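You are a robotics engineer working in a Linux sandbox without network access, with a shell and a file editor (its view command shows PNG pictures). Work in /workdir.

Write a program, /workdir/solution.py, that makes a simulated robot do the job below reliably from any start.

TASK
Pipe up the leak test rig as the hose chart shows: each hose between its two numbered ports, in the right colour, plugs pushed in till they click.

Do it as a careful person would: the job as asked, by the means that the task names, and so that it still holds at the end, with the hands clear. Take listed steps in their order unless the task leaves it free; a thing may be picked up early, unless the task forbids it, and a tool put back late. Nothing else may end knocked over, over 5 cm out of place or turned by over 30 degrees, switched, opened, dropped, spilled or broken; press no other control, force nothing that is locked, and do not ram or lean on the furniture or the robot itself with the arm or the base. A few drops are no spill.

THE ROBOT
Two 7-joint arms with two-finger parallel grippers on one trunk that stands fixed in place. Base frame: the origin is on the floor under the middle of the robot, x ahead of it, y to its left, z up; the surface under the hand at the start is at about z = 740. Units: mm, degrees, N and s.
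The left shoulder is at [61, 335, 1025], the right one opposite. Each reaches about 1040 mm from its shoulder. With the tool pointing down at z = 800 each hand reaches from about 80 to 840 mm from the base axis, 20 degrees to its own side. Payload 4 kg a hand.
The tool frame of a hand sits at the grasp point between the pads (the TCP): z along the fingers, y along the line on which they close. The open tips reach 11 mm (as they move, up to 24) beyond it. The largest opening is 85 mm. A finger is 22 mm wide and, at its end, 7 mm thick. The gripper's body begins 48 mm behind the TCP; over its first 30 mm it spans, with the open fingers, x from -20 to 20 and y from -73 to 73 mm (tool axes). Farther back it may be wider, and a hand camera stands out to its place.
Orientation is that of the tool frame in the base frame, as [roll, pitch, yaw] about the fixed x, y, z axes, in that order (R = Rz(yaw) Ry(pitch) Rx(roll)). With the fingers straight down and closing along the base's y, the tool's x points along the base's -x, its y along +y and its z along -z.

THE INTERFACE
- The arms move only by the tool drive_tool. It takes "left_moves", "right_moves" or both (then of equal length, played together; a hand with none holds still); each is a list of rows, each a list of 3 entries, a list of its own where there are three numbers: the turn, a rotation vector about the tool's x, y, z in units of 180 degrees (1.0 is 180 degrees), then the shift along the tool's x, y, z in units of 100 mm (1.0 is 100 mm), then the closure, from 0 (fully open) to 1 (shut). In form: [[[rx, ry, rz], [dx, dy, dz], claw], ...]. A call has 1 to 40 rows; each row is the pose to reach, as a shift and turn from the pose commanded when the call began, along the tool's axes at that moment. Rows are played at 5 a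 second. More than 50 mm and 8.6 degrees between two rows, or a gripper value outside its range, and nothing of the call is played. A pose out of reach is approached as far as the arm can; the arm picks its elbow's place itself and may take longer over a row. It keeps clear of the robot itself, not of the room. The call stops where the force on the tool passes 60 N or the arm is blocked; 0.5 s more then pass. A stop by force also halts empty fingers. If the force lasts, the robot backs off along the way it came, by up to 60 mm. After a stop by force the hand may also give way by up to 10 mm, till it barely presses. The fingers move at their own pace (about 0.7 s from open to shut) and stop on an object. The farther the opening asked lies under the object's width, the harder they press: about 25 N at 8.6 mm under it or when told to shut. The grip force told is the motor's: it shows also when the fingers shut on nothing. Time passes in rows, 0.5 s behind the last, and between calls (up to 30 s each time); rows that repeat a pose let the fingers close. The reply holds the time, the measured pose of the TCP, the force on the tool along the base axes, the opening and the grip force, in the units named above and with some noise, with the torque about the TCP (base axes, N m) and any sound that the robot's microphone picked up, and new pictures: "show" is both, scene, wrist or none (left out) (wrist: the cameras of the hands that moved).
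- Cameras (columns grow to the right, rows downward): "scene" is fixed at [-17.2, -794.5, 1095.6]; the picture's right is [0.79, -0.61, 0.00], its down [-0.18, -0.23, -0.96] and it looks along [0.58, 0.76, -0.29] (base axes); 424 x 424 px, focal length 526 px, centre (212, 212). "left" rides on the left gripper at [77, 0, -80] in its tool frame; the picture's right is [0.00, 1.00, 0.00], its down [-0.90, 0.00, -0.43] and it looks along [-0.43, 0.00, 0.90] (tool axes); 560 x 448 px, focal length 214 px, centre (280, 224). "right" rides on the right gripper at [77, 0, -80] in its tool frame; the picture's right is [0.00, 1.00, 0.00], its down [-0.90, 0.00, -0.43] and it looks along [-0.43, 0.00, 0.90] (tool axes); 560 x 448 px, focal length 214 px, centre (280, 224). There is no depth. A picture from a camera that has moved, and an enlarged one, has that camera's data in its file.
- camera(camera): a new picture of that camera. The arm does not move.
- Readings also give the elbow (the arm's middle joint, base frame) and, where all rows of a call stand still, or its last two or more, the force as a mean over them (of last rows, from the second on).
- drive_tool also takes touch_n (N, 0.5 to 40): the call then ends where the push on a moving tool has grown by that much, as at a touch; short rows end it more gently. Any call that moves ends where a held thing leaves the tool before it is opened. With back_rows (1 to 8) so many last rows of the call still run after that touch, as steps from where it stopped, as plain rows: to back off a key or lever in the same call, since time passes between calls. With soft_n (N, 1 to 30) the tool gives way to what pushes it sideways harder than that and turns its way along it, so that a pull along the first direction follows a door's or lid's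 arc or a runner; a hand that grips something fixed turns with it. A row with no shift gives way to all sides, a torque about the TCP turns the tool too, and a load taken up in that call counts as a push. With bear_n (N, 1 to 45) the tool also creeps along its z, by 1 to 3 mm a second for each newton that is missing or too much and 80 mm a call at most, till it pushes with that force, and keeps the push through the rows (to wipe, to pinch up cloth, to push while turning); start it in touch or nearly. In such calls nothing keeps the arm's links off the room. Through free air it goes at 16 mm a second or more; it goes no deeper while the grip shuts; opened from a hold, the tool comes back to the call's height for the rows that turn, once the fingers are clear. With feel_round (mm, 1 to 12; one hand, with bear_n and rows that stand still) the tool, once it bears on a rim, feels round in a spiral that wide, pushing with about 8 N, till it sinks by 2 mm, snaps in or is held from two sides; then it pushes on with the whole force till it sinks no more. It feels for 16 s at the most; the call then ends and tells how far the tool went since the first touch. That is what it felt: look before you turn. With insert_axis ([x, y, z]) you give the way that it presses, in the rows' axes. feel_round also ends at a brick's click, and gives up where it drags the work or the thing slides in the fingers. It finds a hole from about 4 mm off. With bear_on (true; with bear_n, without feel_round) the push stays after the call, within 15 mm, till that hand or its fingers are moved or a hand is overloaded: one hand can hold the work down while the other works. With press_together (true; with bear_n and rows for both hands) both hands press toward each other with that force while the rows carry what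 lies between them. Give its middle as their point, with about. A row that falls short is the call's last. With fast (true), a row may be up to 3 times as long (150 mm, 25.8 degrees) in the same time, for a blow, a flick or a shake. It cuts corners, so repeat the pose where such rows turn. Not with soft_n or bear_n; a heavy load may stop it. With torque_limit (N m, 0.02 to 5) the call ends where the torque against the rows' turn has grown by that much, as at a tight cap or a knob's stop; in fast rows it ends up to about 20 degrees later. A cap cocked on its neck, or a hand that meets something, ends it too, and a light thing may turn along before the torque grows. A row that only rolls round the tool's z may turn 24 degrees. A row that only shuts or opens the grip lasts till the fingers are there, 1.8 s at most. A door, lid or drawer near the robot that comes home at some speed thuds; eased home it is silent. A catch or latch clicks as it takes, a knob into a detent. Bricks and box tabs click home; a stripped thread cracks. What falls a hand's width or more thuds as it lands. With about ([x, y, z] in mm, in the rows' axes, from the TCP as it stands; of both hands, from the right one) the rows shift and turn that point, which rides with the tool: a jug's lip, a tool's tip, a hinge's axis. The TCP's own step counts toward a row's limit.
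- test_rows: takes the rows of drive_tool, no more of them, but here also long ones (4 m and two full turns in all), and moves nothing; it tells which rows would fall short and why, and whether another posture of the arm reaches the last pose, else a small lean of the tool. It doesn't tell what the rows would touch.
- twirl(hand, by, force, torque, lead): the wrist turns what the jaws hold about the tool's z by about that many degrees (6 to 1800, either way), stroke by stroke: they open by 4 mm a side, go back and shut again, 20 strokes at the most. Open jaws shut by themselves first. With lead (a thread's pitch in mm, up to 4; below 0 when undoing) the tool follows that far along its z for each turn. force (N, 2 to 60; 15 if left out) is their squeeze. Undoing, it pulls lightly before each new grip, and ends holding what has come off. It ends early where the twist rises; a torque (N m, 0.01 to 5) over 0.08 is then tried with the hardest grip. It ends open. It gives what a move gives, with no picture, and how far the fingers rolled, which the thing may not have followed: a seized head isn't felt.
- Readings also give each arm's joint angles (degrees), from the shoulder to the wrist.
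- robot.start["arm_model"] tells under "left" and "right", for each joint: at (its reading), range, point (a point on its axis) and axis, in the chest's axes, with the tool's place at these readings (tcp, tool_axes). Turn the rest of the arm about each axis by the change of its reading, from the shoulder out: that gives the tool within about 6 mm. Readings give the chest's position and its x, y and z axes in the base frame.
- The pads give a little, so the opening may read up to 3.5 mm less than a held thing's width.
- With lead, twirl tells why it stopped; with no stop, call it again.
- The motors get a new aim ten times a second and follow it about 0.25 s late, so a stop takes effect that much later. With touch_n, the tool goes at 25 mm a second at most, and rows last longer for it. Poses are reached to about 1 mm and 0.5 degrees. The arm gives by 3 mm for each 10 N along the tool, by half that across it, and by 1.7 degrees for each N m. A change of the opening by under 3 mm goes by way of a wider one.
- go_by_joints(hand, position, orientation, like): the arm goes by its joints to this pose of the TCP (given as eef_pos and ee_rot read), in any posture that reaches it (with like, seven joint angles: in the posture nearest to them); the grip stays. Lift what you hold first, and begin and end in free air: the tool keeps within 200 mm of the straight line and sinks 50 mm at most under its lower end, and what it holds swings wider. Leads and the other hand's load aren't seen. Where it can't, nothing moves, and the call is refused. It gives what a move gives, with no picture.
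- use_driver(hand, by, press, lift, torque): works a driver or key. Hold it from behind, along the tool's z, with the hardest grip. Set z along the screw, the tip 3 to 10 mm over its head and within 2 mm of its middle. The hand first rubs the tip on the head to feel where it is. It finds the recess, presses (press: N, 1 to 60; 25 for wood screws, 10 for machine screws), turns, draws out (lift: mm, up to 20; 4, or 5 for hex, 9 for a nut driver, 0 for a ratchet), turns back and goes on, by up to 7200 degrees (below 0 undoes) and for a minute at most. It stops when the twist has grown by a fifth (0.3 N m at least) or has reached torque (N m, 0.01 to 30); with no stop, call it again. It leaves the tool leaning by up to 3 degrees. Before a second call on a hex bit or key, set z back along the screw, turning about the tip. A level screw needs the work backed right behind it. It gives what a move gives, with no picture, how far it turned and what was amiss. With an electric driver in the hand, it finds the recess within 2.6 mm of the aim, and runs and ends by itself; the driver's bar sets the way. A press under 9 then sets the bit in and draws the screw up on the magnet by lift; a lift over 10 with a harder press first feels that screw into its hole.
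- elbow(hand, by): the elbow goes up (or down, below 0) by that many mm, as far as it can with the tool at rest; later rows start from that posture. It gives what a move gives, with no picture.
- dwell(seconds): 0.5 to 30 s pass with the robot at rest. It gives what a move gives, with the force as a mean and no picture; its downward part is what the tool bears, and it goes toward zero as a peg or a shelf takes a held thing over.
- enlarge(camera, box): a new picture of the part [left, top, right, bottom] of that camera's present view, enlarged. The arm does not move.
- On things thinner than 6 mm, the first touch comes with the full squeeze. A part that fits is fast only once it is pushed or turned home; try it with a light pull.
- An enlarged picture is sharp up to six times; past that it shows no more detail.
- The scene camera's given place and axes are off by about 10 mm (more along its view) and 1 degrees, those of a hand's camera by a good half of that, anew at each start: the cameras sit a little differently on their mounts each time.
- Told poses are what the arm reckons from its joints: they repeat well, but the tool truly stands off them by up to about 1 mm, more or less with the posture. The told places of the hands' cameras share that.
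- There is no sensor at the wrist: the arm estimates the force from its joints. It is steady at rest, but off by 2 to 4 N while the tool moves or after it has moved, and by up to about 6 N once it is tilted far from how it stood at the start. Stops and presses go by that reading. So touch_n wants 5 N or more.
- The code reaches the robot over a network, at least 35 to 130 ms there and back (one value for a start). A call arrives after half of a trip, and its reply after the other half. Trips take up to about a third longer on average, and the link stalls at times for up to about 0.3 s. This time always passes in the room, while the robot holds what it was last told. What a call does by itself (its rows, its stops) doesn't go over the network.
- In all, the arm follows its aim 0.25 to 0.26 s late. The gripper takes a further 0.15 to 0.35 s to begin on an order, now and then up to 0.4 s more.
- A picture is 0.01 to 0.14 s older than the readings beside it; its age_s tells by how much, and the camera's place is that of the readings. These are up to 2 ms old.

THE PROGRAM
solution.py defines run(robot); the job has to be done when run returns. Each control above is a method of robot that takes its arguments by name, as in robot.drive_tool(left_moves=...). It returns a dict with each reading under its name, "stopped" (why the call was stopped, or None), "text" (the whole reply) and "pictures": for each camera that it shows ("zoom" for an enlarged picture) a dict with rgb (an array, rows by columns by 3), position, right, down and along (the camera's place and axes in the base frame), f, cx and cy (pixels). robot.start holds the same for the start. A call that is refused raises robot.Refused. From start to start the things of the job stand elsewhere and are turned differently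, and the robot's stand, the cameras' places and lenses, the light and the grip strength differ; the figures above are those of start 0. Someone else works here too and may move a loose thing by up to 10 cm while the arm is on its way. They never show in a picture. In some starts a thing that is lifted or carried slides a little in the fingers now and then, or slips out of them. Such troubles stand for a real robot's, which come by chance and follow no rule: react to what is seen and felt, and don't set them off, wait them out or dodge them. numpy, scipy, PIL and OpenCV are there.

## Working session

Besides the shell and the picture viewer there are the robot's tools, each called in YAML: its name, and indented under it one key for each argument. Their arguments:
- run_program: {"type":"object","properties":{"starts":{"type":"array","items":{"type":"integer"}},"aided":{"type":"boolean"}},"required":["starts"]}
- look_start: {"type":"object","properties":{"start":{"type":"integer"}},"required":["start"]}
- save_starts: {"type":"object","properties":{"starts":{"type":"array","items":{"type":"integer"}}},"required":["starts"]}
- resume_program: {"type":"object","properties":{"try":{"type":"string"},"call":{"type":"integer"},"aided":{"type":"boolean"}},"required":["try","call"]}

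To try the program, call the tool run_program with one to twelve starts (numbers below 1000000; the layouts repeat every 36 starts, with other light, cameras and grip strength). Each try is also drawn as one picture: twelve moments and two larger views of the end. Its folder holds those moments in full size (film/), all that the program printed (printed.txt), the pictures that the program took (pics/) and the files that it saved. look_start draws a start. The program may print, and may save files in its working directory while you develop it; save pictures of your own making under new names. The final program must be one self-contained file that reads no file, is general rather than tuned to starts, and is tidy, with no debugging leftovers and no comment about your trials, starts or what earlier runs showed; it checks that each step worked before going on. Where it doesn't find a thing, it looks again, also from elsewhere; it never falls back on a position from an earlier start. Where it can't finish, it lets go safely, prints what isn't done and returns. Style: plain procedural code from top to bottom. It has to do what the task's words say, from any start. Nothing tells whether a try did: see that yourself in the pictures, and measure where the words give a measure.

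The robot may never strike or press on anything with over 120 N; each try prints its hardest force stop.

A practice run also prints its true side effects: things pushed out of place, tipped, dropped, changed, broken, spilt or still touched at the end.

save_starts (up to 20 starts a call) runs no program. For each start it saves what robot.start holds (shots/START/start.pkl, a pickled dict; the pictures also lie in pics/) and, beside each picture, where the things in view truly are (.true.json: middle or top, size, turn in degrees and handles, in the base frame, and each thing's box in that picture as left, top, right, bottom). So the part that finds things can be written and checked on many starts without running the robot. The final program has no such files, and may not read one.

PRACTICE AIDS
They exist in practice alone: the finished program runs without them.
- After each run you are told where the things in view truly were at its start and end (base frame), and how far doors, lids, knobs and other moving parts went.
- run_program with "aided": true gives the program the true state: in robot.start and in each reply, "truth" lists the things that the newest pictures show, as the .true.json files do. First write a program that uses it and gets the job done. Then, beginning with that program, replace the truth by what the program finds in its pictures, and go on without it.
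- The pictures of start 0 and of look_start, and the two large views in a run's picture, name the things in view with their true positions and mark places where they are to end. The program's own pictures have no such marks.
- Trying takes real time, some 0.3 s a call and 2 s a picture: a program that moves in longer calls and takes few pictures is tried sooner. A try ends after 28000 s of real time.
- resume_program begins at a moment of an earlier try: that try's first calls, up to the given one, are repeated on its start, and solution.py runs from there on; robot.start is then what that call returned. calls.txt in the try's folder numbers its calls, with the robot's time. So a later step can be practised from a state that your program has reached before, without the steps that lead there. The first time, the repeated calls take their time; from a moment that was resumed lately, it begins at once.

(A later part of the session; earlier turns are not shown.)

run_program:
  starts: [493978,159013,37171,730957,463976,450632,382260,328106,221755,611777,585923,31830]

```text
start 493978: the program ran to its end; ended at 1609 s after 1216 calls; force stops 0; side effects: none; picture: runs/042_start493978/film.png
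truly, at the start (base frame, mm): yellow hose middle [469.0, 379.0, 744.0]; yellow hose plug middle [583.0, 371.0, 748.0], turned -106.0 degrees; yellow hose plug middle [570.0, 326.0, 748.0], turned -106.0 degrees; yellow hose middle [499.0, 197.0, 746.0]; yellow hose plug middle [596.0, 141.0, 748.0], turned -130.0 degrees; yellow hose plug middle [585.0, 125.0, 748.0], turned -120.0 degrees; blue hose middle [509.0, 242.0, 746.0]; blue hose plug middle [616.0, 270.0, 748.0], turned -86.0 degrees; blue hose plug middle [621.0, 244.0, 748.0], turned -79.0 degrees; blue hose middle [467.0, 52.0, 744.0]; blue hose plug middle [578.0, 77.0, 748.0], turned -89.0 degrees; blue hose plug middle [579.0, 31.0, 748.0], turned -89.0 degrees; blue hose middle [447.0, -126.0, 744.0]; blue hose plug middle [560.0, -134.0, 748.0], turned -106.0 degrees; blue hose plug middle [548.0, -178.0, 748.0], turned -105.0 degrees; red hose middle [530.0, -100.0, 744.0]
truly, at the end (base frame, mm): yellow hose middle [570.0, 288.0, 756.0]; yellow hose plug middle [680.0, 332.0, 770.0], turned -90.0 degrees; yellow hose plug middle [680.0, 244.0, 770.0], turned -91.0 degrees; yellow hose middle [570.0, 246.0, 758.0]; yellow hose plug middle [680.0, 290.0, 770.0], turned -90.0 degrees; yellow hose plug middle [680.0, 201.0, 770.0], turned -90.0 degrees; blue hose middle [570.0, 69.0, 758.0]; blue hose plug middle [680.0, 112.0, 770.0], turned -90.0 degrees; blue hose plug middle [680.0, 24.0, 770.0], turned -90.0 degrees; blue hose middle [577.0, 71.0, 756.0]; blue hose plug middle [680.0, 159.0, 770.0], turned -89.0 degrees; blue hose plug middle [680.0, -18.0, 770.0], turned -91.0 degrees; blue hose middle [572.0, 0.0, 760.0]; blue hose plug middle [680.0, 65.0, 770.0], turned -90.0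 degrees; blue hose plug middle [680.0, -65.0, 770.0], turned -91.0 degrees; red hose middle [582.0, -246.0, 760.0]
A red hose was not gripped; looking again.
All hoses are plugged in as the chart shows.

start 159013: the program ran to its end; ended at 1085 s after 863 calls; force stops 0; side effects: none; picture: runs/042_start159013/film.png
truly, at the start (base frame, mm): yellow hose middle [388.0, 253.0, 744.0]; yellow hose plug middle [488.0, 306.0, 748.0], turned -74.0 degrees; yellow hose plug middle [501.0, 262.0, 748.0], turned -74.0 degrees; yellow hose middle [423.0, 154.0, 744.0]; yellow hose plug middle [528.0, 112.0, 748.0], turned -124.0 degrees; yellow hose plug middle [503.0, 73.0, 748.0], turned -124.0 degrees; blue hose middle [467.0, 272.0, 754.0]; blue hose plug middle [575.0, 249.0, 748.0], turned -112.0 degrees; blue hose plug middle [558.0, 206.0, 748.0], turned -111.0 degrees; blue hose middle [474.0, 30.0, 744.0]; blue hose plug middle [586.0, 61.0, 748.0], turned -93.0 degrees; blue hose plug middle [584.0, 15.0, 748.0], turned -93.0 degrees; blue hose middle [485.0, -240.0, 744.0]; blue hose plug middle [585.0, -186.0, 748.0], turned -74.0 degrees; blue hose plug middle [599.0, -230.0, 748.0], turned -74.0 degrees; red hose middle [438.0, -70.0, 744.0]
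truly, at the end (base frame, mm): yellow hose middle [520.0, 239.0, 755.0]; yellow hose plug middle [630.0, 283.0, 770.0], turned -90.0 degrees; yellow hose plug middle [630.0, 194.0, 769.0], turned -91.0 degrees; yellow hose middle [520.0, 197.0, 758.0]; yellow hose plug middle [630.0, 241.0, 770.0], turned -90.0 degrees; yellow hose plug middle [630.0, 152.0, 770.0], turned -91.0 degrees; blue hose middle [521.0, 22.0, 761.0]; blue hose plug middle [630.0, 63.0, 770.0], turned -90.0 degrees; blue hose plug middle [630.0, -26.0, 770.0], turned -90.0 degrees; blue hose middle [528.0, 14.0, 755.0]; blue hose plug middle [630.0, 109.0, 769.0], turned -89.0 degrees; blue hose plug middle [630.0, -68.0, 770.0], turned -90.0 degrees; blue hose middle [522.0, -49.0, 760.0]; blue hose plug middle [630.0, 16.0, 770.0], turned -90.0 degrees; blue hose plug middle [630.0, -115.0, 770.0], turned -90.0 degrees; red hose middle [522.0, -315.0, 759.0]
All hoses are plugged in as the chart shows.

start 37171: the program ran to its end; ended at 1332 s after 991 calls; force stops 0; side effects: none; picture: runs/042_start37171/film.png
truly, at the start (base frame, mm): yellow hose middle [477.0, 425.0, 744.0]; yellow hose plug middle [591.0, 429.0, 748.0], turned -99.0 degrees; yellow hose plug middle [583.0, 384.0, 748.0], turned -99.0 degrees; yellow hose middle [494.0, 248.0, 747.0]; yellow hose plug middle [591.0, 182.0, 748.0], turned -138.0 degrees; yellow hose plug middle [524.0, 134.0, 753.0], turned -151.0 degrees; blue hose middle [552.0, 287.0, 747.0]; blue hose plug middle [658.0, 325.0, 748.0], turned -80.0 degrees; blue hose plug middle [661.0, 304.0, 748.0], turned -71.0 degrees; blue hose middle [581.0, 180.0, 744.0]; blue hose plug middle [688.0, 232.0, 748.0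], turned -77.0 degrees; blue hose plug middle [694.0, 138.0, 748.0], turned -98.0 degrees; blue hose middle [548.0, -55.0, 744.0]; blue hose plug middle [657.0, -84.0, 748.0], turned -117.0 degrees; blue hose plug middle [637.0, -125.0, 748.0], turned -117.0 degrees; red hose middle [551.0, 93.0, 744.0]
truly, at the end (base frame, mm): yellow hose middle [620.0, 338.0, 757.0]; yellow hose plug middle [730.0, 383.0, 770.0], turned -90.0 degrees; yellow hose plug middle [730.0, 294.0, 770.0], turned -90.0 degrees; yellow hose middle [620.0, 297.0, 759.0]; yellow hose plug middle [730.0, 341.0, 770.0], turned -90.0 degrees; yellow hose plug middle [730.0, 252.0, 770.0], turned -90.0 degrees; blue hose middle [627.0, 121.0, 756.0]; blue hose plug middle [730.0, 209.0, 770.0], turned -89.0 degrees; blue hose plug middle [730.0, 32.0, 770.0], turned -91.0 degrees; blue hose middle [622.0, 51.0, 761.0]; blue hose plug middle [730.0, 115.0, 770.0], turned -90.0 degrees; blue hose plug middle [730.0, -15.0, 770.0], turned -91.0 degrees; blue hose middle [620.0, 119.0, 758.0]; blue hose plug middle [730.0, 163.0, 770.0], turned -90.0 degrees; blue hose plug middle [730.0, 74.0, 770.0], turned -91.0 degrees; red hose middle [622.0, -170.0, 758.0]
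All hoses are plugged in as the chart shows.

start 730957: the program ran to its end; ended at 1186 s after 890 calls; force stops 0; side effects: none; picture: runs/042_start730957/film.png
truly, at the start (base frame, mm): yellow hose middle [472.0, 426.0, 744.0]; yellow hose plug middle [584.0, 410.0, 748.0], turned -110.0 degrees; yellow hose plug middle [569.0, 367.0, 748.0], turned -110.0 degrees; yellow hose middle [507.0, 215.0, 744.0]; yellow hose plug middle [620.0, 227.0, 748.0], turned -95.0 degrees; yellow hose plug middle [616.0, 181.0, 748.0], turned -95.0 degrees; blue hose middle [528.0, 333.0, 744.0]; blue hose plug middle [641.0, 341.0, 748.0], turned -98.0 degrees; blue hose plug middle [635.0, 295.0, 748.0], turned -98.0 degrees; blue hose middle [451.0, 93.0, 748.0]; blue hose plug middle [559.0, 127.0, 749.0], turned -85.0 degrees; blue hose plug middle [565.0, 80.0, 749.0], turned -85.0 degrees; blue hose middle [514.0, -77.0, 744.0]; blue hose plug middle [625.0, -52.0, 748.0], turned -89.0 degrees; blue hose plug middle [626.0, -98.0, 748.0], turned -89.0 degrees; red hose middle [530.0, 78.0, 744.0]
truly, at the end (base frame, mm): yellow hose middle [570.0, 338.0, 756.0]; yellow hose plug middle [680.0, 382.0, 770.0], turned -89.0 degrees; yellow hose plug middle [680.0, 293.0, 770.0], turned -90.0 degrees; yellow hose middle [570.0, 296.0, 758.0]; yellow hose plug middle [680.0, 340.0, 770.0], turned -90.0 degrees; yellow hose plug middle [680.0, 251.0, 770.0], turned -90.0 degrees; blue hose middle [570.0, 118.0, 758.0]; blue hose plug middle [680.0, 162.0, 770.0], turned -90.0 degrees; blue hose plug middle [680.0, 74.0, 770.0], turned -91.0 degrees; blue hose middle [577.0, 121.0, 756.0]; blue hose plug middle [680.0, 209.0, 770.0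], turned -89.0 degrees; blue hose plug middle [680.0, 32.0, 770.0], turned -91.0 degrees; blue hose middle [572.0, 50.0, 761.0]; blue hose plug middle [680.0, 115.0, 770.0], turned -90.0 degrees; blue hose plug middle [680.0, -15.0, 770.0], turned -91.0 degrees; red hose middle [572.0, -215.0, 760.0]
All hoses are plugged in as the chart shows.

start 463976: the program ran to its end; ended at 1120 s after 883 calls; force stops 0; side effects: none; picture: runs/042_start463976/film.png
truly, at the start (base frame, mm): yellow hose middle [572.0, 372.0, 744.0]; yellow hose plug middle [669.0, 435.0, 748.0], turned -69.0 degrees; yellow hose plug middle [689.0, 374.0, 748.0], turned -76.0 degrees; yellow hose middle [509.0, 209.0, 744.0]; yellow hose plug middle [623.0, 218.0, 748.0], turned -97.0 degrees; yellow hose plug middle [617.0, 173.0, 748.0], turned -97.0 degrees; blue hose middle [528.0, 344.0, 746.0]; blue hose plug middle [639.0, 385.0, 748.0], turned -82.0 degrees; blue hose plug middle [640.0, 301.0, 748.0], turned -98.0 degrees; blue hose middle [535.0, 122.0, 744.0]; blue hose plug middle [648.0, 114.0, 748.0], turned -106.0 degrees; blue hose plug middle [635.0, 69.0, 748.0], turned -106.0 degrees; blue hose middle [487.0, -82.0, 746.0]; blue hose plug middle [572.0, -150.0, 749.0], turned -136.0 degrees; blue hose plug middle [587.0, -126.0, 748.0], turned -107.0 degrees; red hose middle [598.0, -22.0, 744.0]
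truly, at the end (base frame, mm): yellow hose middle [620.0, 338.0, 756.0]; yellow hose plug middle [730.0, 383.0, 770.0], turned -90.0 degrees; yellow hose plug middle [730.0, 294.0, 770.0], turned -90.0 degrees; yellow hose middle [620.0, 296.0, 758.0]; yellow hose plug middle [730.0, 341.0, 770.0], turned -90.0 degrees; yellow hose plug middle [730.0, 252.0, 770.0], turned -90.0 degrees; blue hose middle [620.0, 118.0, 758.0]; blue hose plug middle [730.0, 162.0, 770.0], turned -90.0 degrees; blue hose plug middle [730.0, 74.0, 770.0], turned -90.0 degrees; blue hose middle [627.0, 120.0, 756.0]; blue hose plug middle [730.0, 209.0, 770.0], turned -89.0 degrees; blue hose plug middle [730.0, 32.0, 770.0], turned -90.0 degrees; blue hose middle [622.0, 50.0, 761.0]; blue hose plug middle [730.0, 115.0, 770.0], turned -90.0 degrees; blue hose plug middle [730.0, -16.0, 770.0], turned -90.0 degrees; red hose middle [622.0, -214.0, 759.0]
All hoses are plugged in as the chart shows.

start 450632: the program ran to its end; ended at 1163 s after 892 calls; force stops 0; side effects: none; picture: runs/042_start450632/film.png
truly, at the start (base frame, mm): yellow hose middle [491.0, 397.0, 744.0]; yellow hose plug middle [605.0, 394.0, 748.0], turned -103.0 degrees; yellow hose plug middle [594.0, 349.0, 748.0], turned -103.0 degrees; yellow hose middle [444.0, 173.0, 746.0]; yellow hose plug middle [555.0, 148.0, 754.0], turned -114.0 degrees; yellow hose plug middle [536.0, 105.0, 748.0], turned -115.0 degrees; blue hose middle [534.0, 172.0, 744.0]; blue hose plug middle [639.0, 215.0, 748.0], turned -82.0 degrees; blue hose plug middle [650.0, 160.0, 748.0], turned -84.0 degrees; blue hose middle [523.0, 66.0, 744.0]; blue hose plug middle [636.0, 77.0, 748.0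], turned -96.0 degrees; blue hose plug middle [632.0, 32.0, 748.0], turned -96.0 degrees; blue hose middle [459.0, -138.0, 744.0]; blue hose plug middle [573.0, -134.0, 748.0], turned -100.0 degrees; blue hose plug middle [565.0, -179.0, 748.0], turned -100.0 degrees; red hose middle [460.0, -70.0, 744.0]
truly, at the end (base frame, mm): yellow hose middle [570.0, 289.0, 756.0]; yellow hose plug middle [680.0, 333.0, 770.0], turned -90.0 degrees; yellow hose plug middle [680.0, 244.0, 769.0], turned -90.0 degrees; yellow hose middle [570.0, 247.0, 758.0]; yellow hose plug middle [680.0, 291.0, 770.0], turned -90.0 degrees; yellow hose plug middle [680.0, 202.0, 770.0], turned -90.0 degrees; blue hose middle [570.0, 69.0, 757.0]; blue hose plug middle [680.0, 113.0, 770.0], turned -90.0 degrees; blue hose plug middle [680.0, 24.0, 770.0], turned -90.0 degrees; blue hose middle [577.0, 71.0, 755.0]; blue hose plug middle [680.0, 160.0, 770.0], turned -89.0 degrees; blue hose plug middle [680.0, -18.0, 770.0], turned -92.0 degrees; blue hose middle [572.0, 1.0, 760.0]; blue hose plug middle [680.0, 66.0, 770.0], turned -90.0 degrees; blue hose plug middle [680.0, -65.0, 769.0], turned -90.0 degrees; red hose middle [573.0, -264.0, 759.0]
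All hoses are plugged in as the chart shows.

start 382260: the program ran to its end; ended at 1175 s after 893 calls; force stops 0; side effects: none; picture: runs/042_start382260/film.png
truly, at the start (base frame, mm): yellow hose middle [458.0, 207.0, 748.0]; yellow hose plug middle [515.0, 304.0, 748.0], turned -41.0 degrees; yellow hose plug middle [537.0, 285.0, 748.0], turned -34.0 degrees; yellow hose middle [426.0, 91.0, 744.0]; yellow hose plug middle [540.0, 87.0, 748.0], turned -104.0 degrees; yellow hose plug middle [529.0, 42.0, 748.0], turned -104.0 degrees; blue hose middle [453.0, 158.0, 747.0]; blue hose plug middle [556.0, 126.0, 749.0], turned -117.0 degrees; blue hose plug middle [563.0, 150.0, 748.0], turned -86.0 degrees; blue hose middle [477.0, -56.0, 744.0]; blue hose plug middle [590.0, -44.0, 748.0], turned -96.0 degrees; blue hose plug middle [586.0, -90.0, 748.0], turned -96.0 degrees; blue hose middle [457.0, -262.0, 744.0]; blue hose plug middle [570.0, -245.0, 748.0], turned -93.0 degrees; blue hose plug middle [567.0, -291.0, 748.0], turned -93.0 degrees; red hose middle [402.0, -108.0, 744.0]
truly, at the end (base frame, mm): yellow hose middle [520.0, 146.0, 758.0]; yellow hose plug middle [630.0, 191.0, 770.0], turned -90.0 degrees; yellow hose plug middle [630.0, 101.0, 770.0], turned -89.0 degrees; yellow hose middle [520.0, 188.0, 756.0]; yellow hose plug middle [630.0, 233.0, 770.0], turned -90.0 degrees; yellow hose plug middle [630.0, 144.0, 770.0], turned -89.0 degrees; blue hose middle [520.0, -32.0, 758.0]; blue hose plug middle [630.0, 12.0, 770.0], turned -89.0 degrees; blue hose plug middle [630.0, -76.0, 770.0], turned -90.0 degrees; blue hose middle [527.0, -29.0, 756.0]; blue hose plug middle [630.0, 59.0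, 770.0], turned -89.0 degrees; blue hose plug middle [630.0, -118.0, 770.0], turned -91.0 degrees; blue hose middle [522.0, -99.0, 761.0]; blue hose plug middle [630.0, -34.0, 770.0], turned -89.0 degrees; blue hose plug middle [630.0, -165.0, 770.0], turned -91.0 degrees; red hose middle [523.0, -365.0, 760.0]
All hoses are plugged in as the chart shows.

start 328106: the program ran to its end; ended at 1299 s after 1002 calls; force stops 0; side effects: none; picture: runs/042_start328106/film.png
truly, at the start (base frame, mm): yellow hose middle [474.0, 404.0, 744.0]; yellow hose plug middle [587.0, 393.0, 748.0], turned -107.0 degrees; yellow hose plug middle [574.0, 349.0, 748.0], turned -107.0 degrees; yellow hose middle [471.0, 192.0, 744.0]; yellow hose plug middle [585.0, 200.0, 748.0], turned -98.0 degrees; yellow hose plug middle [579.0, 154.0, 748.0], turned -98.0 degrees; blue hose middle [558.0, 189.0, 746.0]; blue hose plug middle [662.0, 212.0, 748.0], turned -77.0 degrees; blue hose plug middle [672.0, 167.0, 748.0], turned -77.0 degrees; blue hose middle [533.0, 75.0, 744.0]; blue hose plug middle [643.0, 103.0, 748.0], turned -87.0 degrees; blue hose plug middle [645.0, 57.0, 748.0], turned -87.0 degrees; blue hose middle [561.0, -55.0, 751.0]; blue hose plug middle [656.0, 2.0, 749.0], turned -67.0 degrees; blue hose plug middle [664.0, -12.0, 748.0], turned -59.0 degrees; red hose middle [587.0, -56.0, 744.0]
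truly, at the end (base frame, mm): yellow hose middle [620.0, 338.0, 757.0]; yellow hose plug middle [730.0, 383.0, 770.0], turned -90.0 degrees; yellow hose plug middle [730.0, 293.0, 770.0], turned -90.0 degrees; yellow hose middle [620.0, 296.0, 759.0]; yellow hose plug middle [730.0, 340.0, 770.0], turned -90.0 degrees; yellow hose plug middle [730.0, 251.0, 770.0], turned -90.0 degrees; blue hose middle [623.0, 135.0, 759.0]; blue hose plug middle [730.0, 162.0, 770.0], turned -90.0 degrees; blue hose plug middle [730.0, 74.0, 770.0], turned -90.0 degrees; blue hose middle [627.0, 121.0, 756.0]; blue hose plug middle [730.0, 209.0, 770.0], turned -89.0 degrees; blue hose plug middle [730.0, 32.0, 770.0], turned -91.0 degrees; blue hose middle [622.0, 51.0, 760.0]; blue hose plug middle [730.0, 115.0, 770.0], turned -90.0 degrees; blue hose plug middle [730.0, -15.0, 770.0], turned -91.0 degrees; red hose middle [623.0, -125.0, 756.0]
All hoses are plugged in as the chart shows.

start 221755: the program ran to its end; ended at 1152 s after 890 calls; force stops 0; side effects: none; picture: runs/042_start221755/film.png
truly, at the start (base frame, mm): yellow hose middle [580.0, 368.0, 744.0]; yellow hose plug middle [688.0, 404.0, 748.0], turned -83.0 degrees; yellow hose plug middle [693.0, 358.0, 748.0], turned -83.0 degrees; yellow hose middle [504.0, 235.0, 747.0]; yellow hose plug middle [618.0, 217.0, 748.0], turned -116.0 degrees; yellow hose plug middle [598.0, 176.0, 748.0], turned -116.0 degrees; blue hose middle [451.0, 313.0, 744.0]; blue hose plug middle [562.0, 295.0, 748.0], turned -109.0 degrees; blue hose plug middle [554.0, 277.0, 748.0], turned -97.0 degrees; blue hose middle [572.0, 197.0, 744.0]; blue hose plug middle [679.0, 159.0,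 748.0], turned -121.0 degrees; blue hose plug middle [655.0, 120.0, 748.0], turned -121.0 degrees; blue hose middle [463.0, -28.0, 744.0]; blue hose plug middle [574.0, -2.0, 748.0], turned -89.0 degrees; blue hose plug middle [575.0, -49.0, 748.0], turned -89.0 degrees; red hose middle [577.0, -55.0, 746.0]
truly, at the end (base frame, mm): yellow hose middle [620.0, 339.0, 756.0]; yellow hose plug middle [730.0, 383.0, 770.0], turned -90.0 degrees; yellow hose plug middle [730.0, 294.0, 770.0], turned -90.0 degrees; yellow hose middle [620.0, 288.0, 761.0]; yellow hose plug middle [730.0, 341.0, 770.0], turned -90.0 degrees; yellow hose plug middle [730.0, 252.0, 770.0], turned -90.0 degrees; blue hose middle [622.0, 51.0, 761.0]; blue hose plug middle [730.0, 116.0, 770.0], turned -89.0 degrees; blue hose plug middle [730.0, -15.0, 770.0], turned -90.0 degrees; blue hose middle [620.0, 119.0, 758.0]; blue hose plug middle [730.0, 163.0, 770.0], turned -89.0 degrees; blue hose plug middle [730.0, 74.0, 770.0], turned -91.0 degrees; blue hose middle [627.0, 121.0, 756.0]; blue hose plug middle [730.0, 209.0, 770.0], turned -89.0 degrees; blue hose plug middle [730.0, 32.0, 770.0], turned -92.0 degrees; red hose middle [623.0, -212.0, 759.0]
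All hoses are plugged in as the chart shows.

start 611777: the program ran to its end; ended at 1188 s after 967 calls; force stops 0; side effects: none; picture: runs/042_start611777/film.png
truly, at the start (base frame, mm): yellow hose middle [486.0, 235.0, 744.0]; yellow hose plug middle [572.0, 310.0, 748.0], turned -60.0 degrees; yellow hose plug middle [594.0, 270.0, 748.0], turned -60.0 degrees; yellow hose middle [532.0, 60.0, 747.0]; yellow hose plug middle [629.0, 113.0, 748.0], turned 124.0 degrees; yellow hose plug middle [639.0, 76.0, 751.0], turned 92.0 degrees; blue hose middle [612.0, 174.0, 747.0]; blue hose plug middle [717.0, 200.0, 748.0], turned 110.0 degrees; blue hose plug middle [717.0, 142.0, 750.0], turned 67.0 degrees; blue hose middle [573.0, -22.0, 744.0]; blue hose plug middle [675.0, 30.0, 748.0], turned -75.0 degrees; blue hose plug middle [687.0, -15.0, 748.0], turned -75.0 degrees; blue hose middle [526.0, -255.0, 760.0]; blue hose plug middle [617.0, -194.0, 747.0], turned -137.0 degrees; blue hose plug middle [629.0, -217.0, 749.0], turned 19.0 degrees; red hose middle [527.0, -95.0, 744.0]
truly, at the end (base frame, mm): yellow hose middle [620.0, 239.0, 757.0]; yellow hose plug middle [730.0, 283.0, 770.0], turned -90.0 degrees; yellow hose plug middle [730.0, 194.0, 770.0], turned -90.0 degrees; yellow hose middle [620.0, 196.0, 762.0]; yellow hose plug middle [730.0, 152.0, 770.0], turned 90.0 degrees; yellow hose plug middle [730.0, 241.0, 770.0], turned 90.0 degrees; blue hose middle [620.0, 19.0, 760.0]; blue hose plug middle [730.0, -26.0, 770.0], turned 89.0 degrees; blue hose plug middle [730.0, 63.0, 770.0], turned 90.0 degrees; blue hose middle [627.0, 21.0, 756.0]; blue hose plug middle [730.0, 109.0, 770.0], turned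 -89.0 degrees; blue hose plug middle [730.0, -68.0, 770.0], turned -91.0 degrees; blue hose middle [622.0, -50.0, 765.0]; blue hose plug middle [730.0, -115.0, 770.0], turned 89.0 degrees; blue hose plug middle [730.0, 16.0, 770.0], turned 91.0 degrees; red hose middle [623.0, -225.0, 757.0]
All hoses are plugged in as the chart shows.

start 585923: the program ran to its end; ended at 1263 s after 939 calls; force stops 0; side effects: none; picture: runs/042_start585923/film.png
truly, at the start (base frame, mm): yellow hose middle [515.0, 316.0, 744.0]; yellow hose plug middle [624.0, 347.0, 748.0], turned -86.0 degrees; yellow hose plug middle [628.0, 301.0, 748.0], turned -86.0 degrees; yellow hose middle [483.0, 88.0, 744.0]; yellow hose plug middle [591.0, 126.0, 748.0], turned -83.0 degrees; yellow hose plug middle [597.0, 80.0, 748.0], turned -83.0 degrees; blue hose middle [471.0, 167.0, 744.0]; blue hose plug middle [565.0, 231.0, 748.0], turned -68.0 degrees; blue hose plug middle [583.0, 188.0, 748.0], turned -68.0 degrees; blue hose middle [517.0, -24.0, 744.0]; blue hose plug middle [627.0, 6.0, 748.0], turned -87.0 degrees; blue hose plug middle [629.0, -40.0, 748.0], turned -87.0 degrees; blue hose middle [476.0, -228.0, 744.0]; blue hose plug middle [583.0, -189.0, 748.0], turned -82.0 degrees; blue hose plug middle [589.0, -235.0, 748.0], turned -82.0 degrees; red hose middle [501.0, -97.0, 744.0]
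truly, at the end (base frame, mm): yellow hose middle [570.0, 239.0, 757.0]; yellow hose plug middle [680.0, 283.0, 770.0], turned -90.0 degrees; yellow hose plug middle [680.0, 194.0, 770.0], turned -90.0 degrees; yellow hose middle [570.0, 197.0, 758.0]; yellow hose plug middle [680.0, 241.0, 770.0], turned -90.0 degrees; yellow hose plug middle [680.0, 152.0, 770.0], turned -90.0 degrees; blue hose middle [570.0, 18.0, 758.0]; blue hose plug middle [680.0, 63.0, 770.0], turned -90.0 degrees; blue hose plug middle [680.0, -26.0, 770.0], turned -90.0 degrees; blue hose middle [577.0, 21.0, 756.0]; blue hose plug middle [680.0, 109.0, 770.0], turned -89.0 degrees; blue hose plug middle [680.0, -68.0, 770.0], turned -92.0 degrees; blue hose middle [572.0, -49.0, 761.0]; blue hose plug middle [680.0, 16.0, 770.0], turned -90.0 degrees; blue hose plug middle [680.0, -115.0, 770.0], turned -90.0 degrees; red hose middle [572.0, -271.0, 758.0]
All hoses are plugged in as the chart shows.

start 31830: the program ran to its end; ended at 1171 s after 923 calls; force stops 0; side effects: none; picture: runs/042_start31830/film.png
truly, at the start (base frame, mm): yellow hose middle [421.0, 379.0, 744.0]; yellow hose plug middle [535.0, 367.0, 748.0], turned -108.0 degrees; yellow hose plug middle [520.0, 323.0, 748.0], turned -108.0 degrees; yellow hose middle [452.0, 133.0, 744.0]; yellow hose plug middle [562.0, 163.0, 748.0], turned -87.0 degrees; yellow hose plug middle [565.0, 117.0, 748.0], turned -87.0 degrees; blue hose middle [488.0, 224.0, 744.0]; blue hose plug middle [598.0, 255.0, 748.0], turned -86.0 degrees; blue hose plug middle [601.0, 209.0, 748.0], turned -86.0 degrees; blue hose middle [455.0, 56.0, 744.0]; blue hose plug middle [568.0, 59.0, 748.0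], turned -100.0 degrees; blue hose plug middle [560.0, 14.0, 748.0], turned -100.0 degrees; blue hose middle [455.0, -175.0, 744.0]; blue hose plug middle [557.0, -126.0, 748.0], turned -76.0 degrees; blue hose plug middle [568.0, -171.0, 748.0], turned -76.0 degrees; red hose middle [533.0, -6.0, 744.0]
truly, at the end (base frame, mm): yellow hose middle [570.0, 289.0, 756.0]; yellow hose plug middle [680.0, 333.0, 770.0], turned -91.0 degrees; yellow hose plug middle [680.0, 243.0, 770.0], turned -90.0 degrees; yellow hose middle [570.0, 247.0, 759.0]; yellow hose plug middle [680.0, 291.0, 770.0], turned -90.0 degrees; yellow hose plug middle [680.0, 201.0, 770.0], turned -90.0 degrees; blue hose middle [570.0, 68.0, 758.0]; blue hose plug middle [680.0, 112.0, 770.0], turned -90.0 degrees; blue hose plug middle [680.0, 24.0, 770.0], turned -90.0 degrees; blue hose middle [577.0, 71.0, 756.0]; blue hose plug middle [680.0, 159.0, 770.0], turned -89.0 degrees; blue hose plug middle [680.0, -18.0, 770.0], turned -91.0 degrees; blue hose middle [572.0, 0.0, 761.0]; blue hose plug middle [680.0, 65.0, 770.0], turned -90.0 degrees; blue hose plug middle [680.0, -65.0, 770.0], turned -90.0 degrees; red hose middle [577.0, -282.0, 760.0]
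No click at port 2; the plug will be gripped afresh.
All hoses are plugged in as the chart shows.
```

```bash
cd /workdir; python3 endv.py 42 v/end42_red.png -390 -40; python3 - <<'EOF'
from PIL import Image
im=Image.open('/workdir/v/end42_red.png'); im.resize((int(im.width*0.85),int(im.height*0.85))).save('/workdir/v/end42_red.png')
EOF
cat runs/0{39,40,41,42}_*/printed.txt | sed 's/port [0-9]*/port N/; s/A [a-z]* hose/A hose/' | sort | uniq -c; md5sum solution.py runs/0{39,40,41,42}_*/solution.py | awk '{print $1}' | sort | uniq -c; grep -nE "open\(|pickle|truth|import os" solution.py
```

```text
      2 A hose was not carried all the way; looking again.
      5 A hose was not gripped; looking again.
     48 All hoses are plugged in as the chart shows.
      6 No click at port N; the plug will be gripped afresh.
     49 713284d34ea64c7cee6cc19beffc82a3
1414:def lay_open(robot, scene, hose, plug):
1478:               or lay_open(robot, scene, hose, plug)
```

View /workdir/v/end42_red.png

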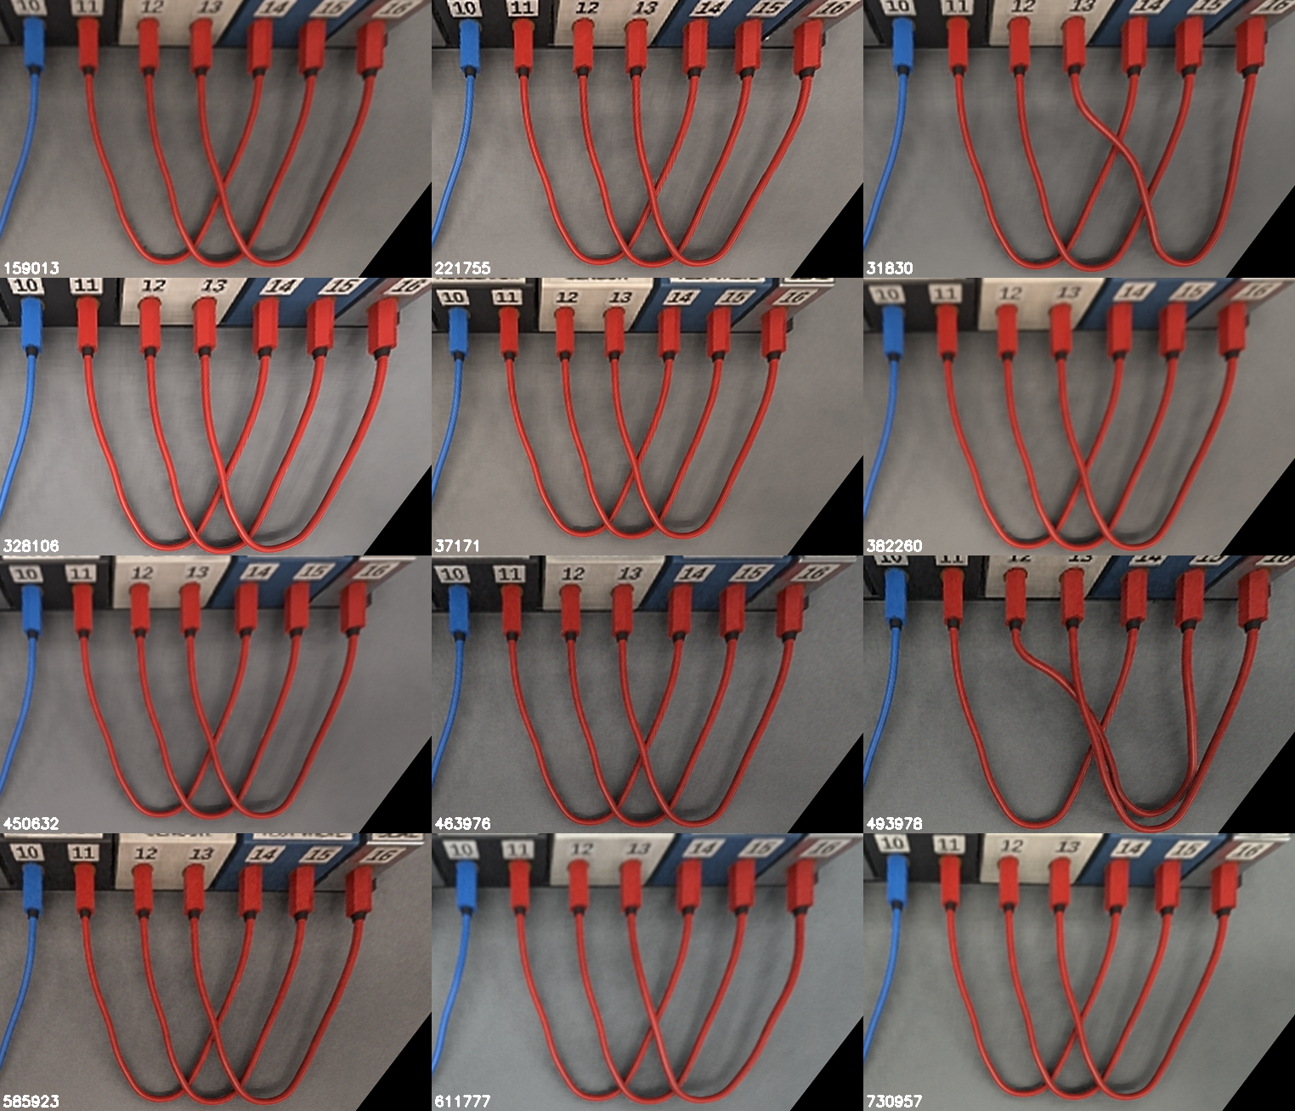

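```bash
cd /workdir && md5sum solution.py v/solution_v11_clean.py && wc -l solution.py && ls runs | tail -40 && cat ser.py && ls runs/042_start493978 && cat runs/042_start493978/printed.txt | head -60
```

```text
713284d34ea64c7cee6cc19beffc82a3  solution.py
713284d34ea64c7cee6cc19beffc82a3  v/solution_v11_clean.py
1581 solution.py
039_start738669
039_start73870
039_start78089
039_start921495
040_start103848
040_start234025
040_start279226
040_start350594
040_start388494
040_start523275
040_start593169
040_start615969
040_start700720
040_start758944
040_start785079
040_start9035
041_start101756
041_start274523
041_start303194
041_start331723
041_start375547
041_start483457
041_start543082
041_start608622
041_start653876
041_start776017
041_start838560
041_start897761
042_start159013
042_start221755
042_start31830
042_start328106
042_start37171
042_start382260
042_start450632
042_start463976
042_start493978
042_start585923
042_start611777
042_start730957
import sys, glob, json, os, numpy as np, cv2
d, face, y0, y1, cy, n0 = sys.argv[1], *map(float, sys.argv[2:7])
fs = sorted(glob.glob(d + '/pics/*.png'), key=lambda f: int(os.path.basename(f).split('_')[0]))
ims = []; last = -99
for f in fs:
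    n = int(os.path.basename(f).split('_')[0]); j = json.load(open(f[:-4] + '.json'))
    if n < n0 or j['f'] > 300: continue
    p = np.array(j['position'])
    if not (abs(p[0] - (face - 145)) < 25 and abs(p[1] - cy) < 45 and abs(p[2] - 990) < 25 and abs(j['right'][1]) > .99): continue
    k = 1.5
    x, y = np.mgrid[face + 15:face - 215:-1 / k, y1:y0:-1 / k]
    pts = np.stack([x, y, np.full_like(x, 772)], -1) - p
    z = pts @ np.array(j['along'])
    u = (pts @ np.array(j['right'])) / z * j['f'] + j['cx'] - .5; v = (pts @ np.array(j['down'])) / z * j['f'] + j['cy'] - .5
    im = cv2.remap(cv2.imread(f), u.astype('f4'), v.astype('f4'), cv2.INTER_CUBIC)
    cv2.putText(im, os.path.basename(f)[:-4], (3, im.shape[0] - 6), 0, 0.55, (255, 255, 255), 2); ims.append(im)
print(len(ims)); ims = ims[:12]
c = max(1, min(len(ims), 1560 // ims[0].shape[1]))
while len(ims) % c: ims.append(np.zeros_like(ims[0]))
cv2.imwrite('v/m.png', np.vstack([np.hstack(ims[r:r + c]) for r in range(0, len(ims), c)]))
calls.txt
film
film.png
pics
printed.txt
solution.py
A red hose was not gripped; looking again.
All hoses are plugged in as the chart shows.
```

View /workdir/v/end42_red.png

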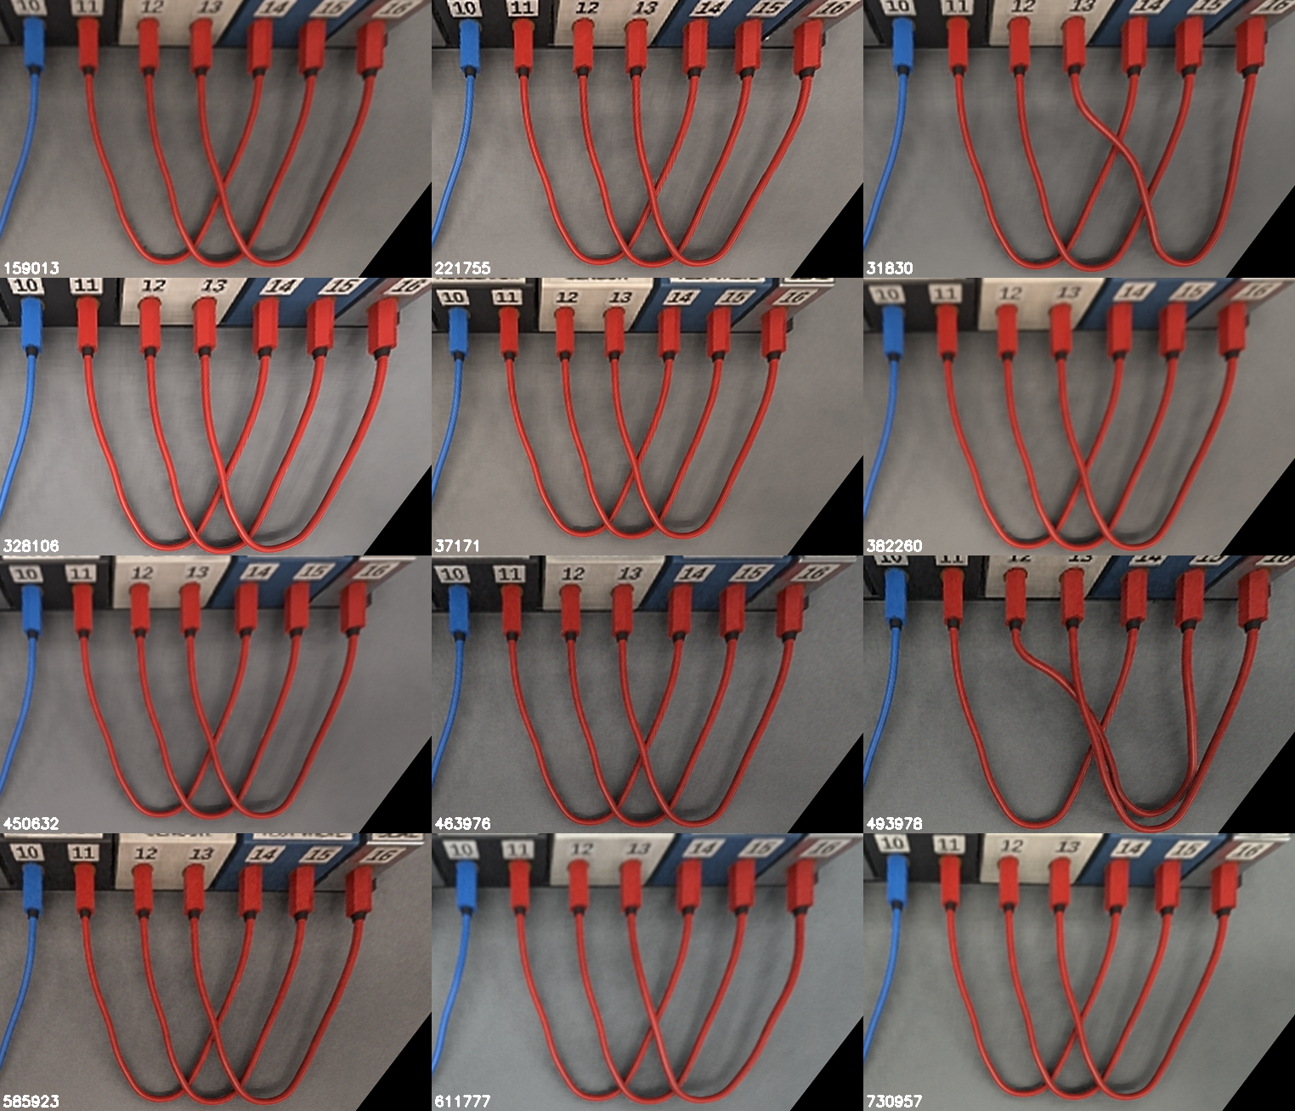

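```bash
cd /workdir && ls runs/042_start493978/pics/*.png | wc -l && python3 ser.py runs/042_start493978 693 -380 -40 -120 300
```

```text
493
26
```

View /workdir/v/m.png

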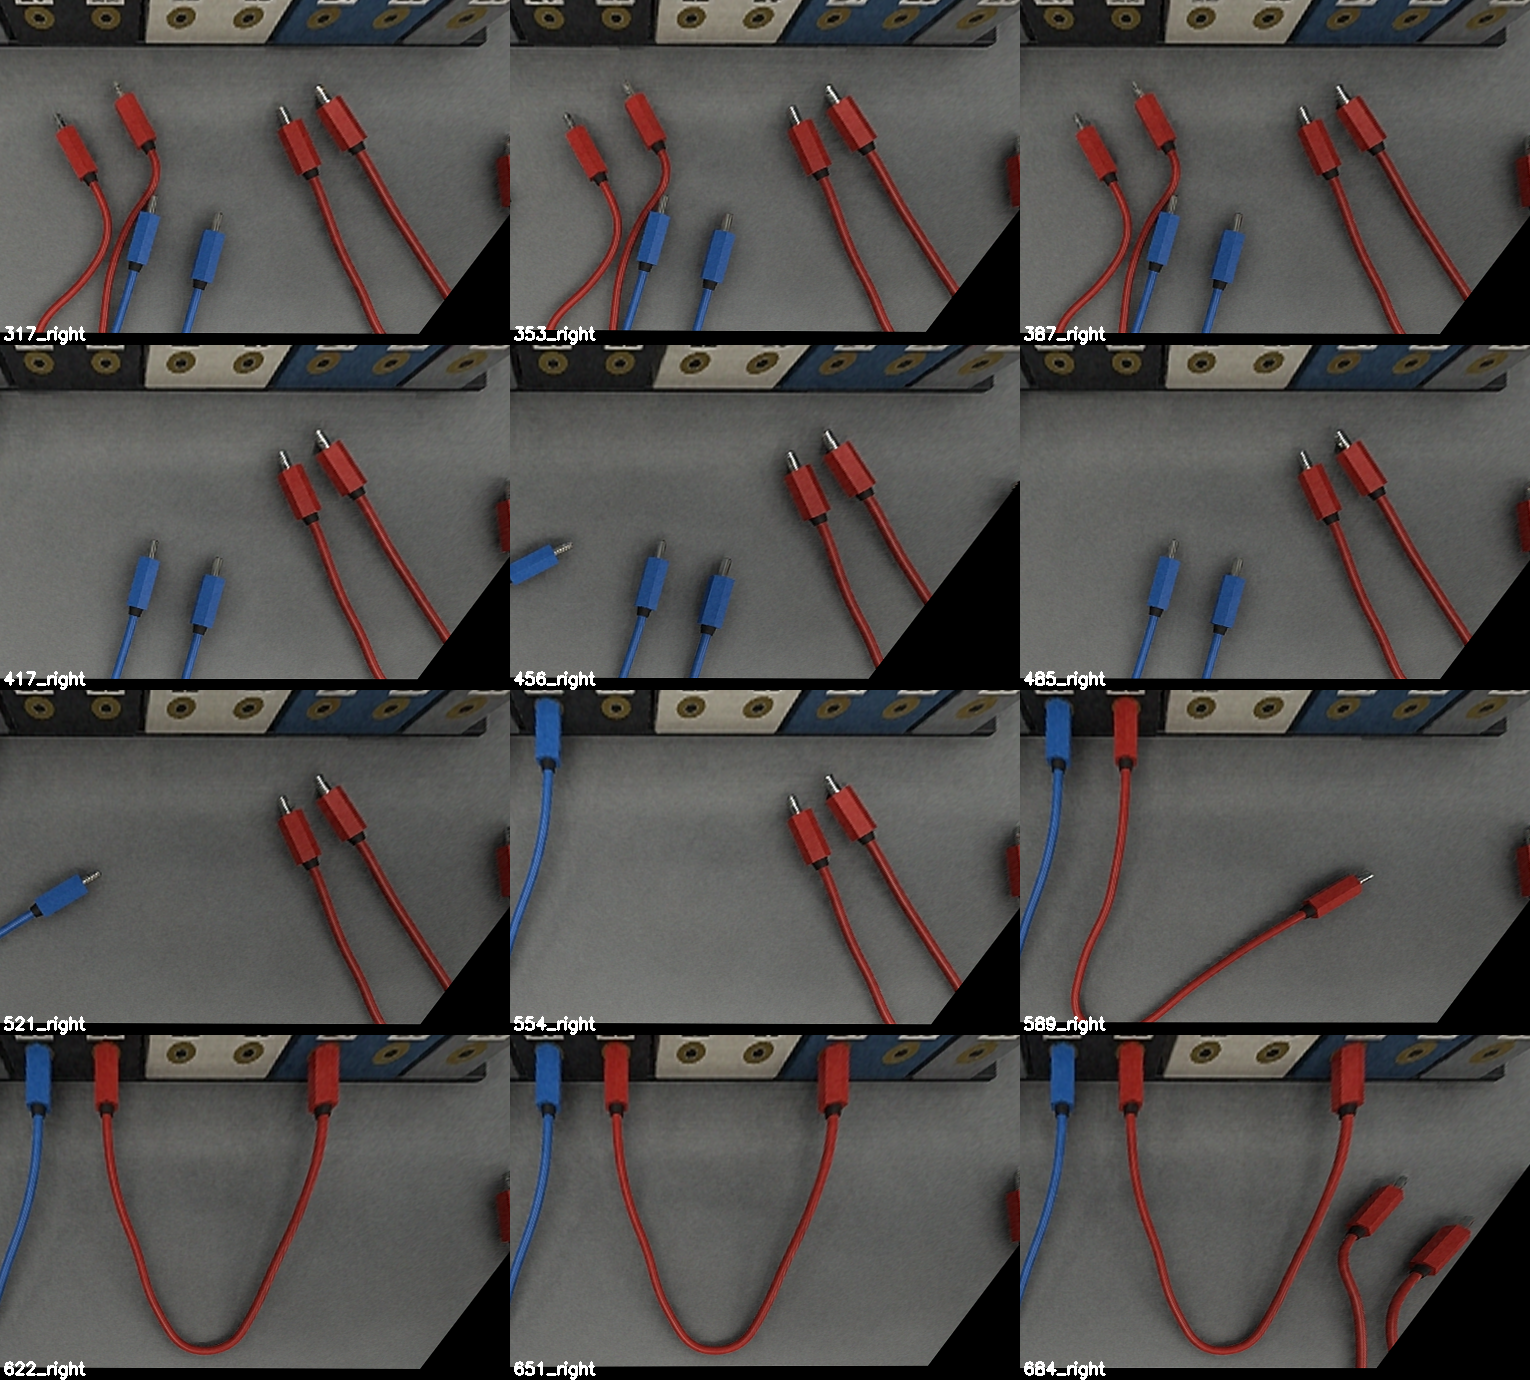

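```bash
cd /workdir && python3 ser.py runs/042_start493978 693 -380 -40 -120 700
```

```text
14
```

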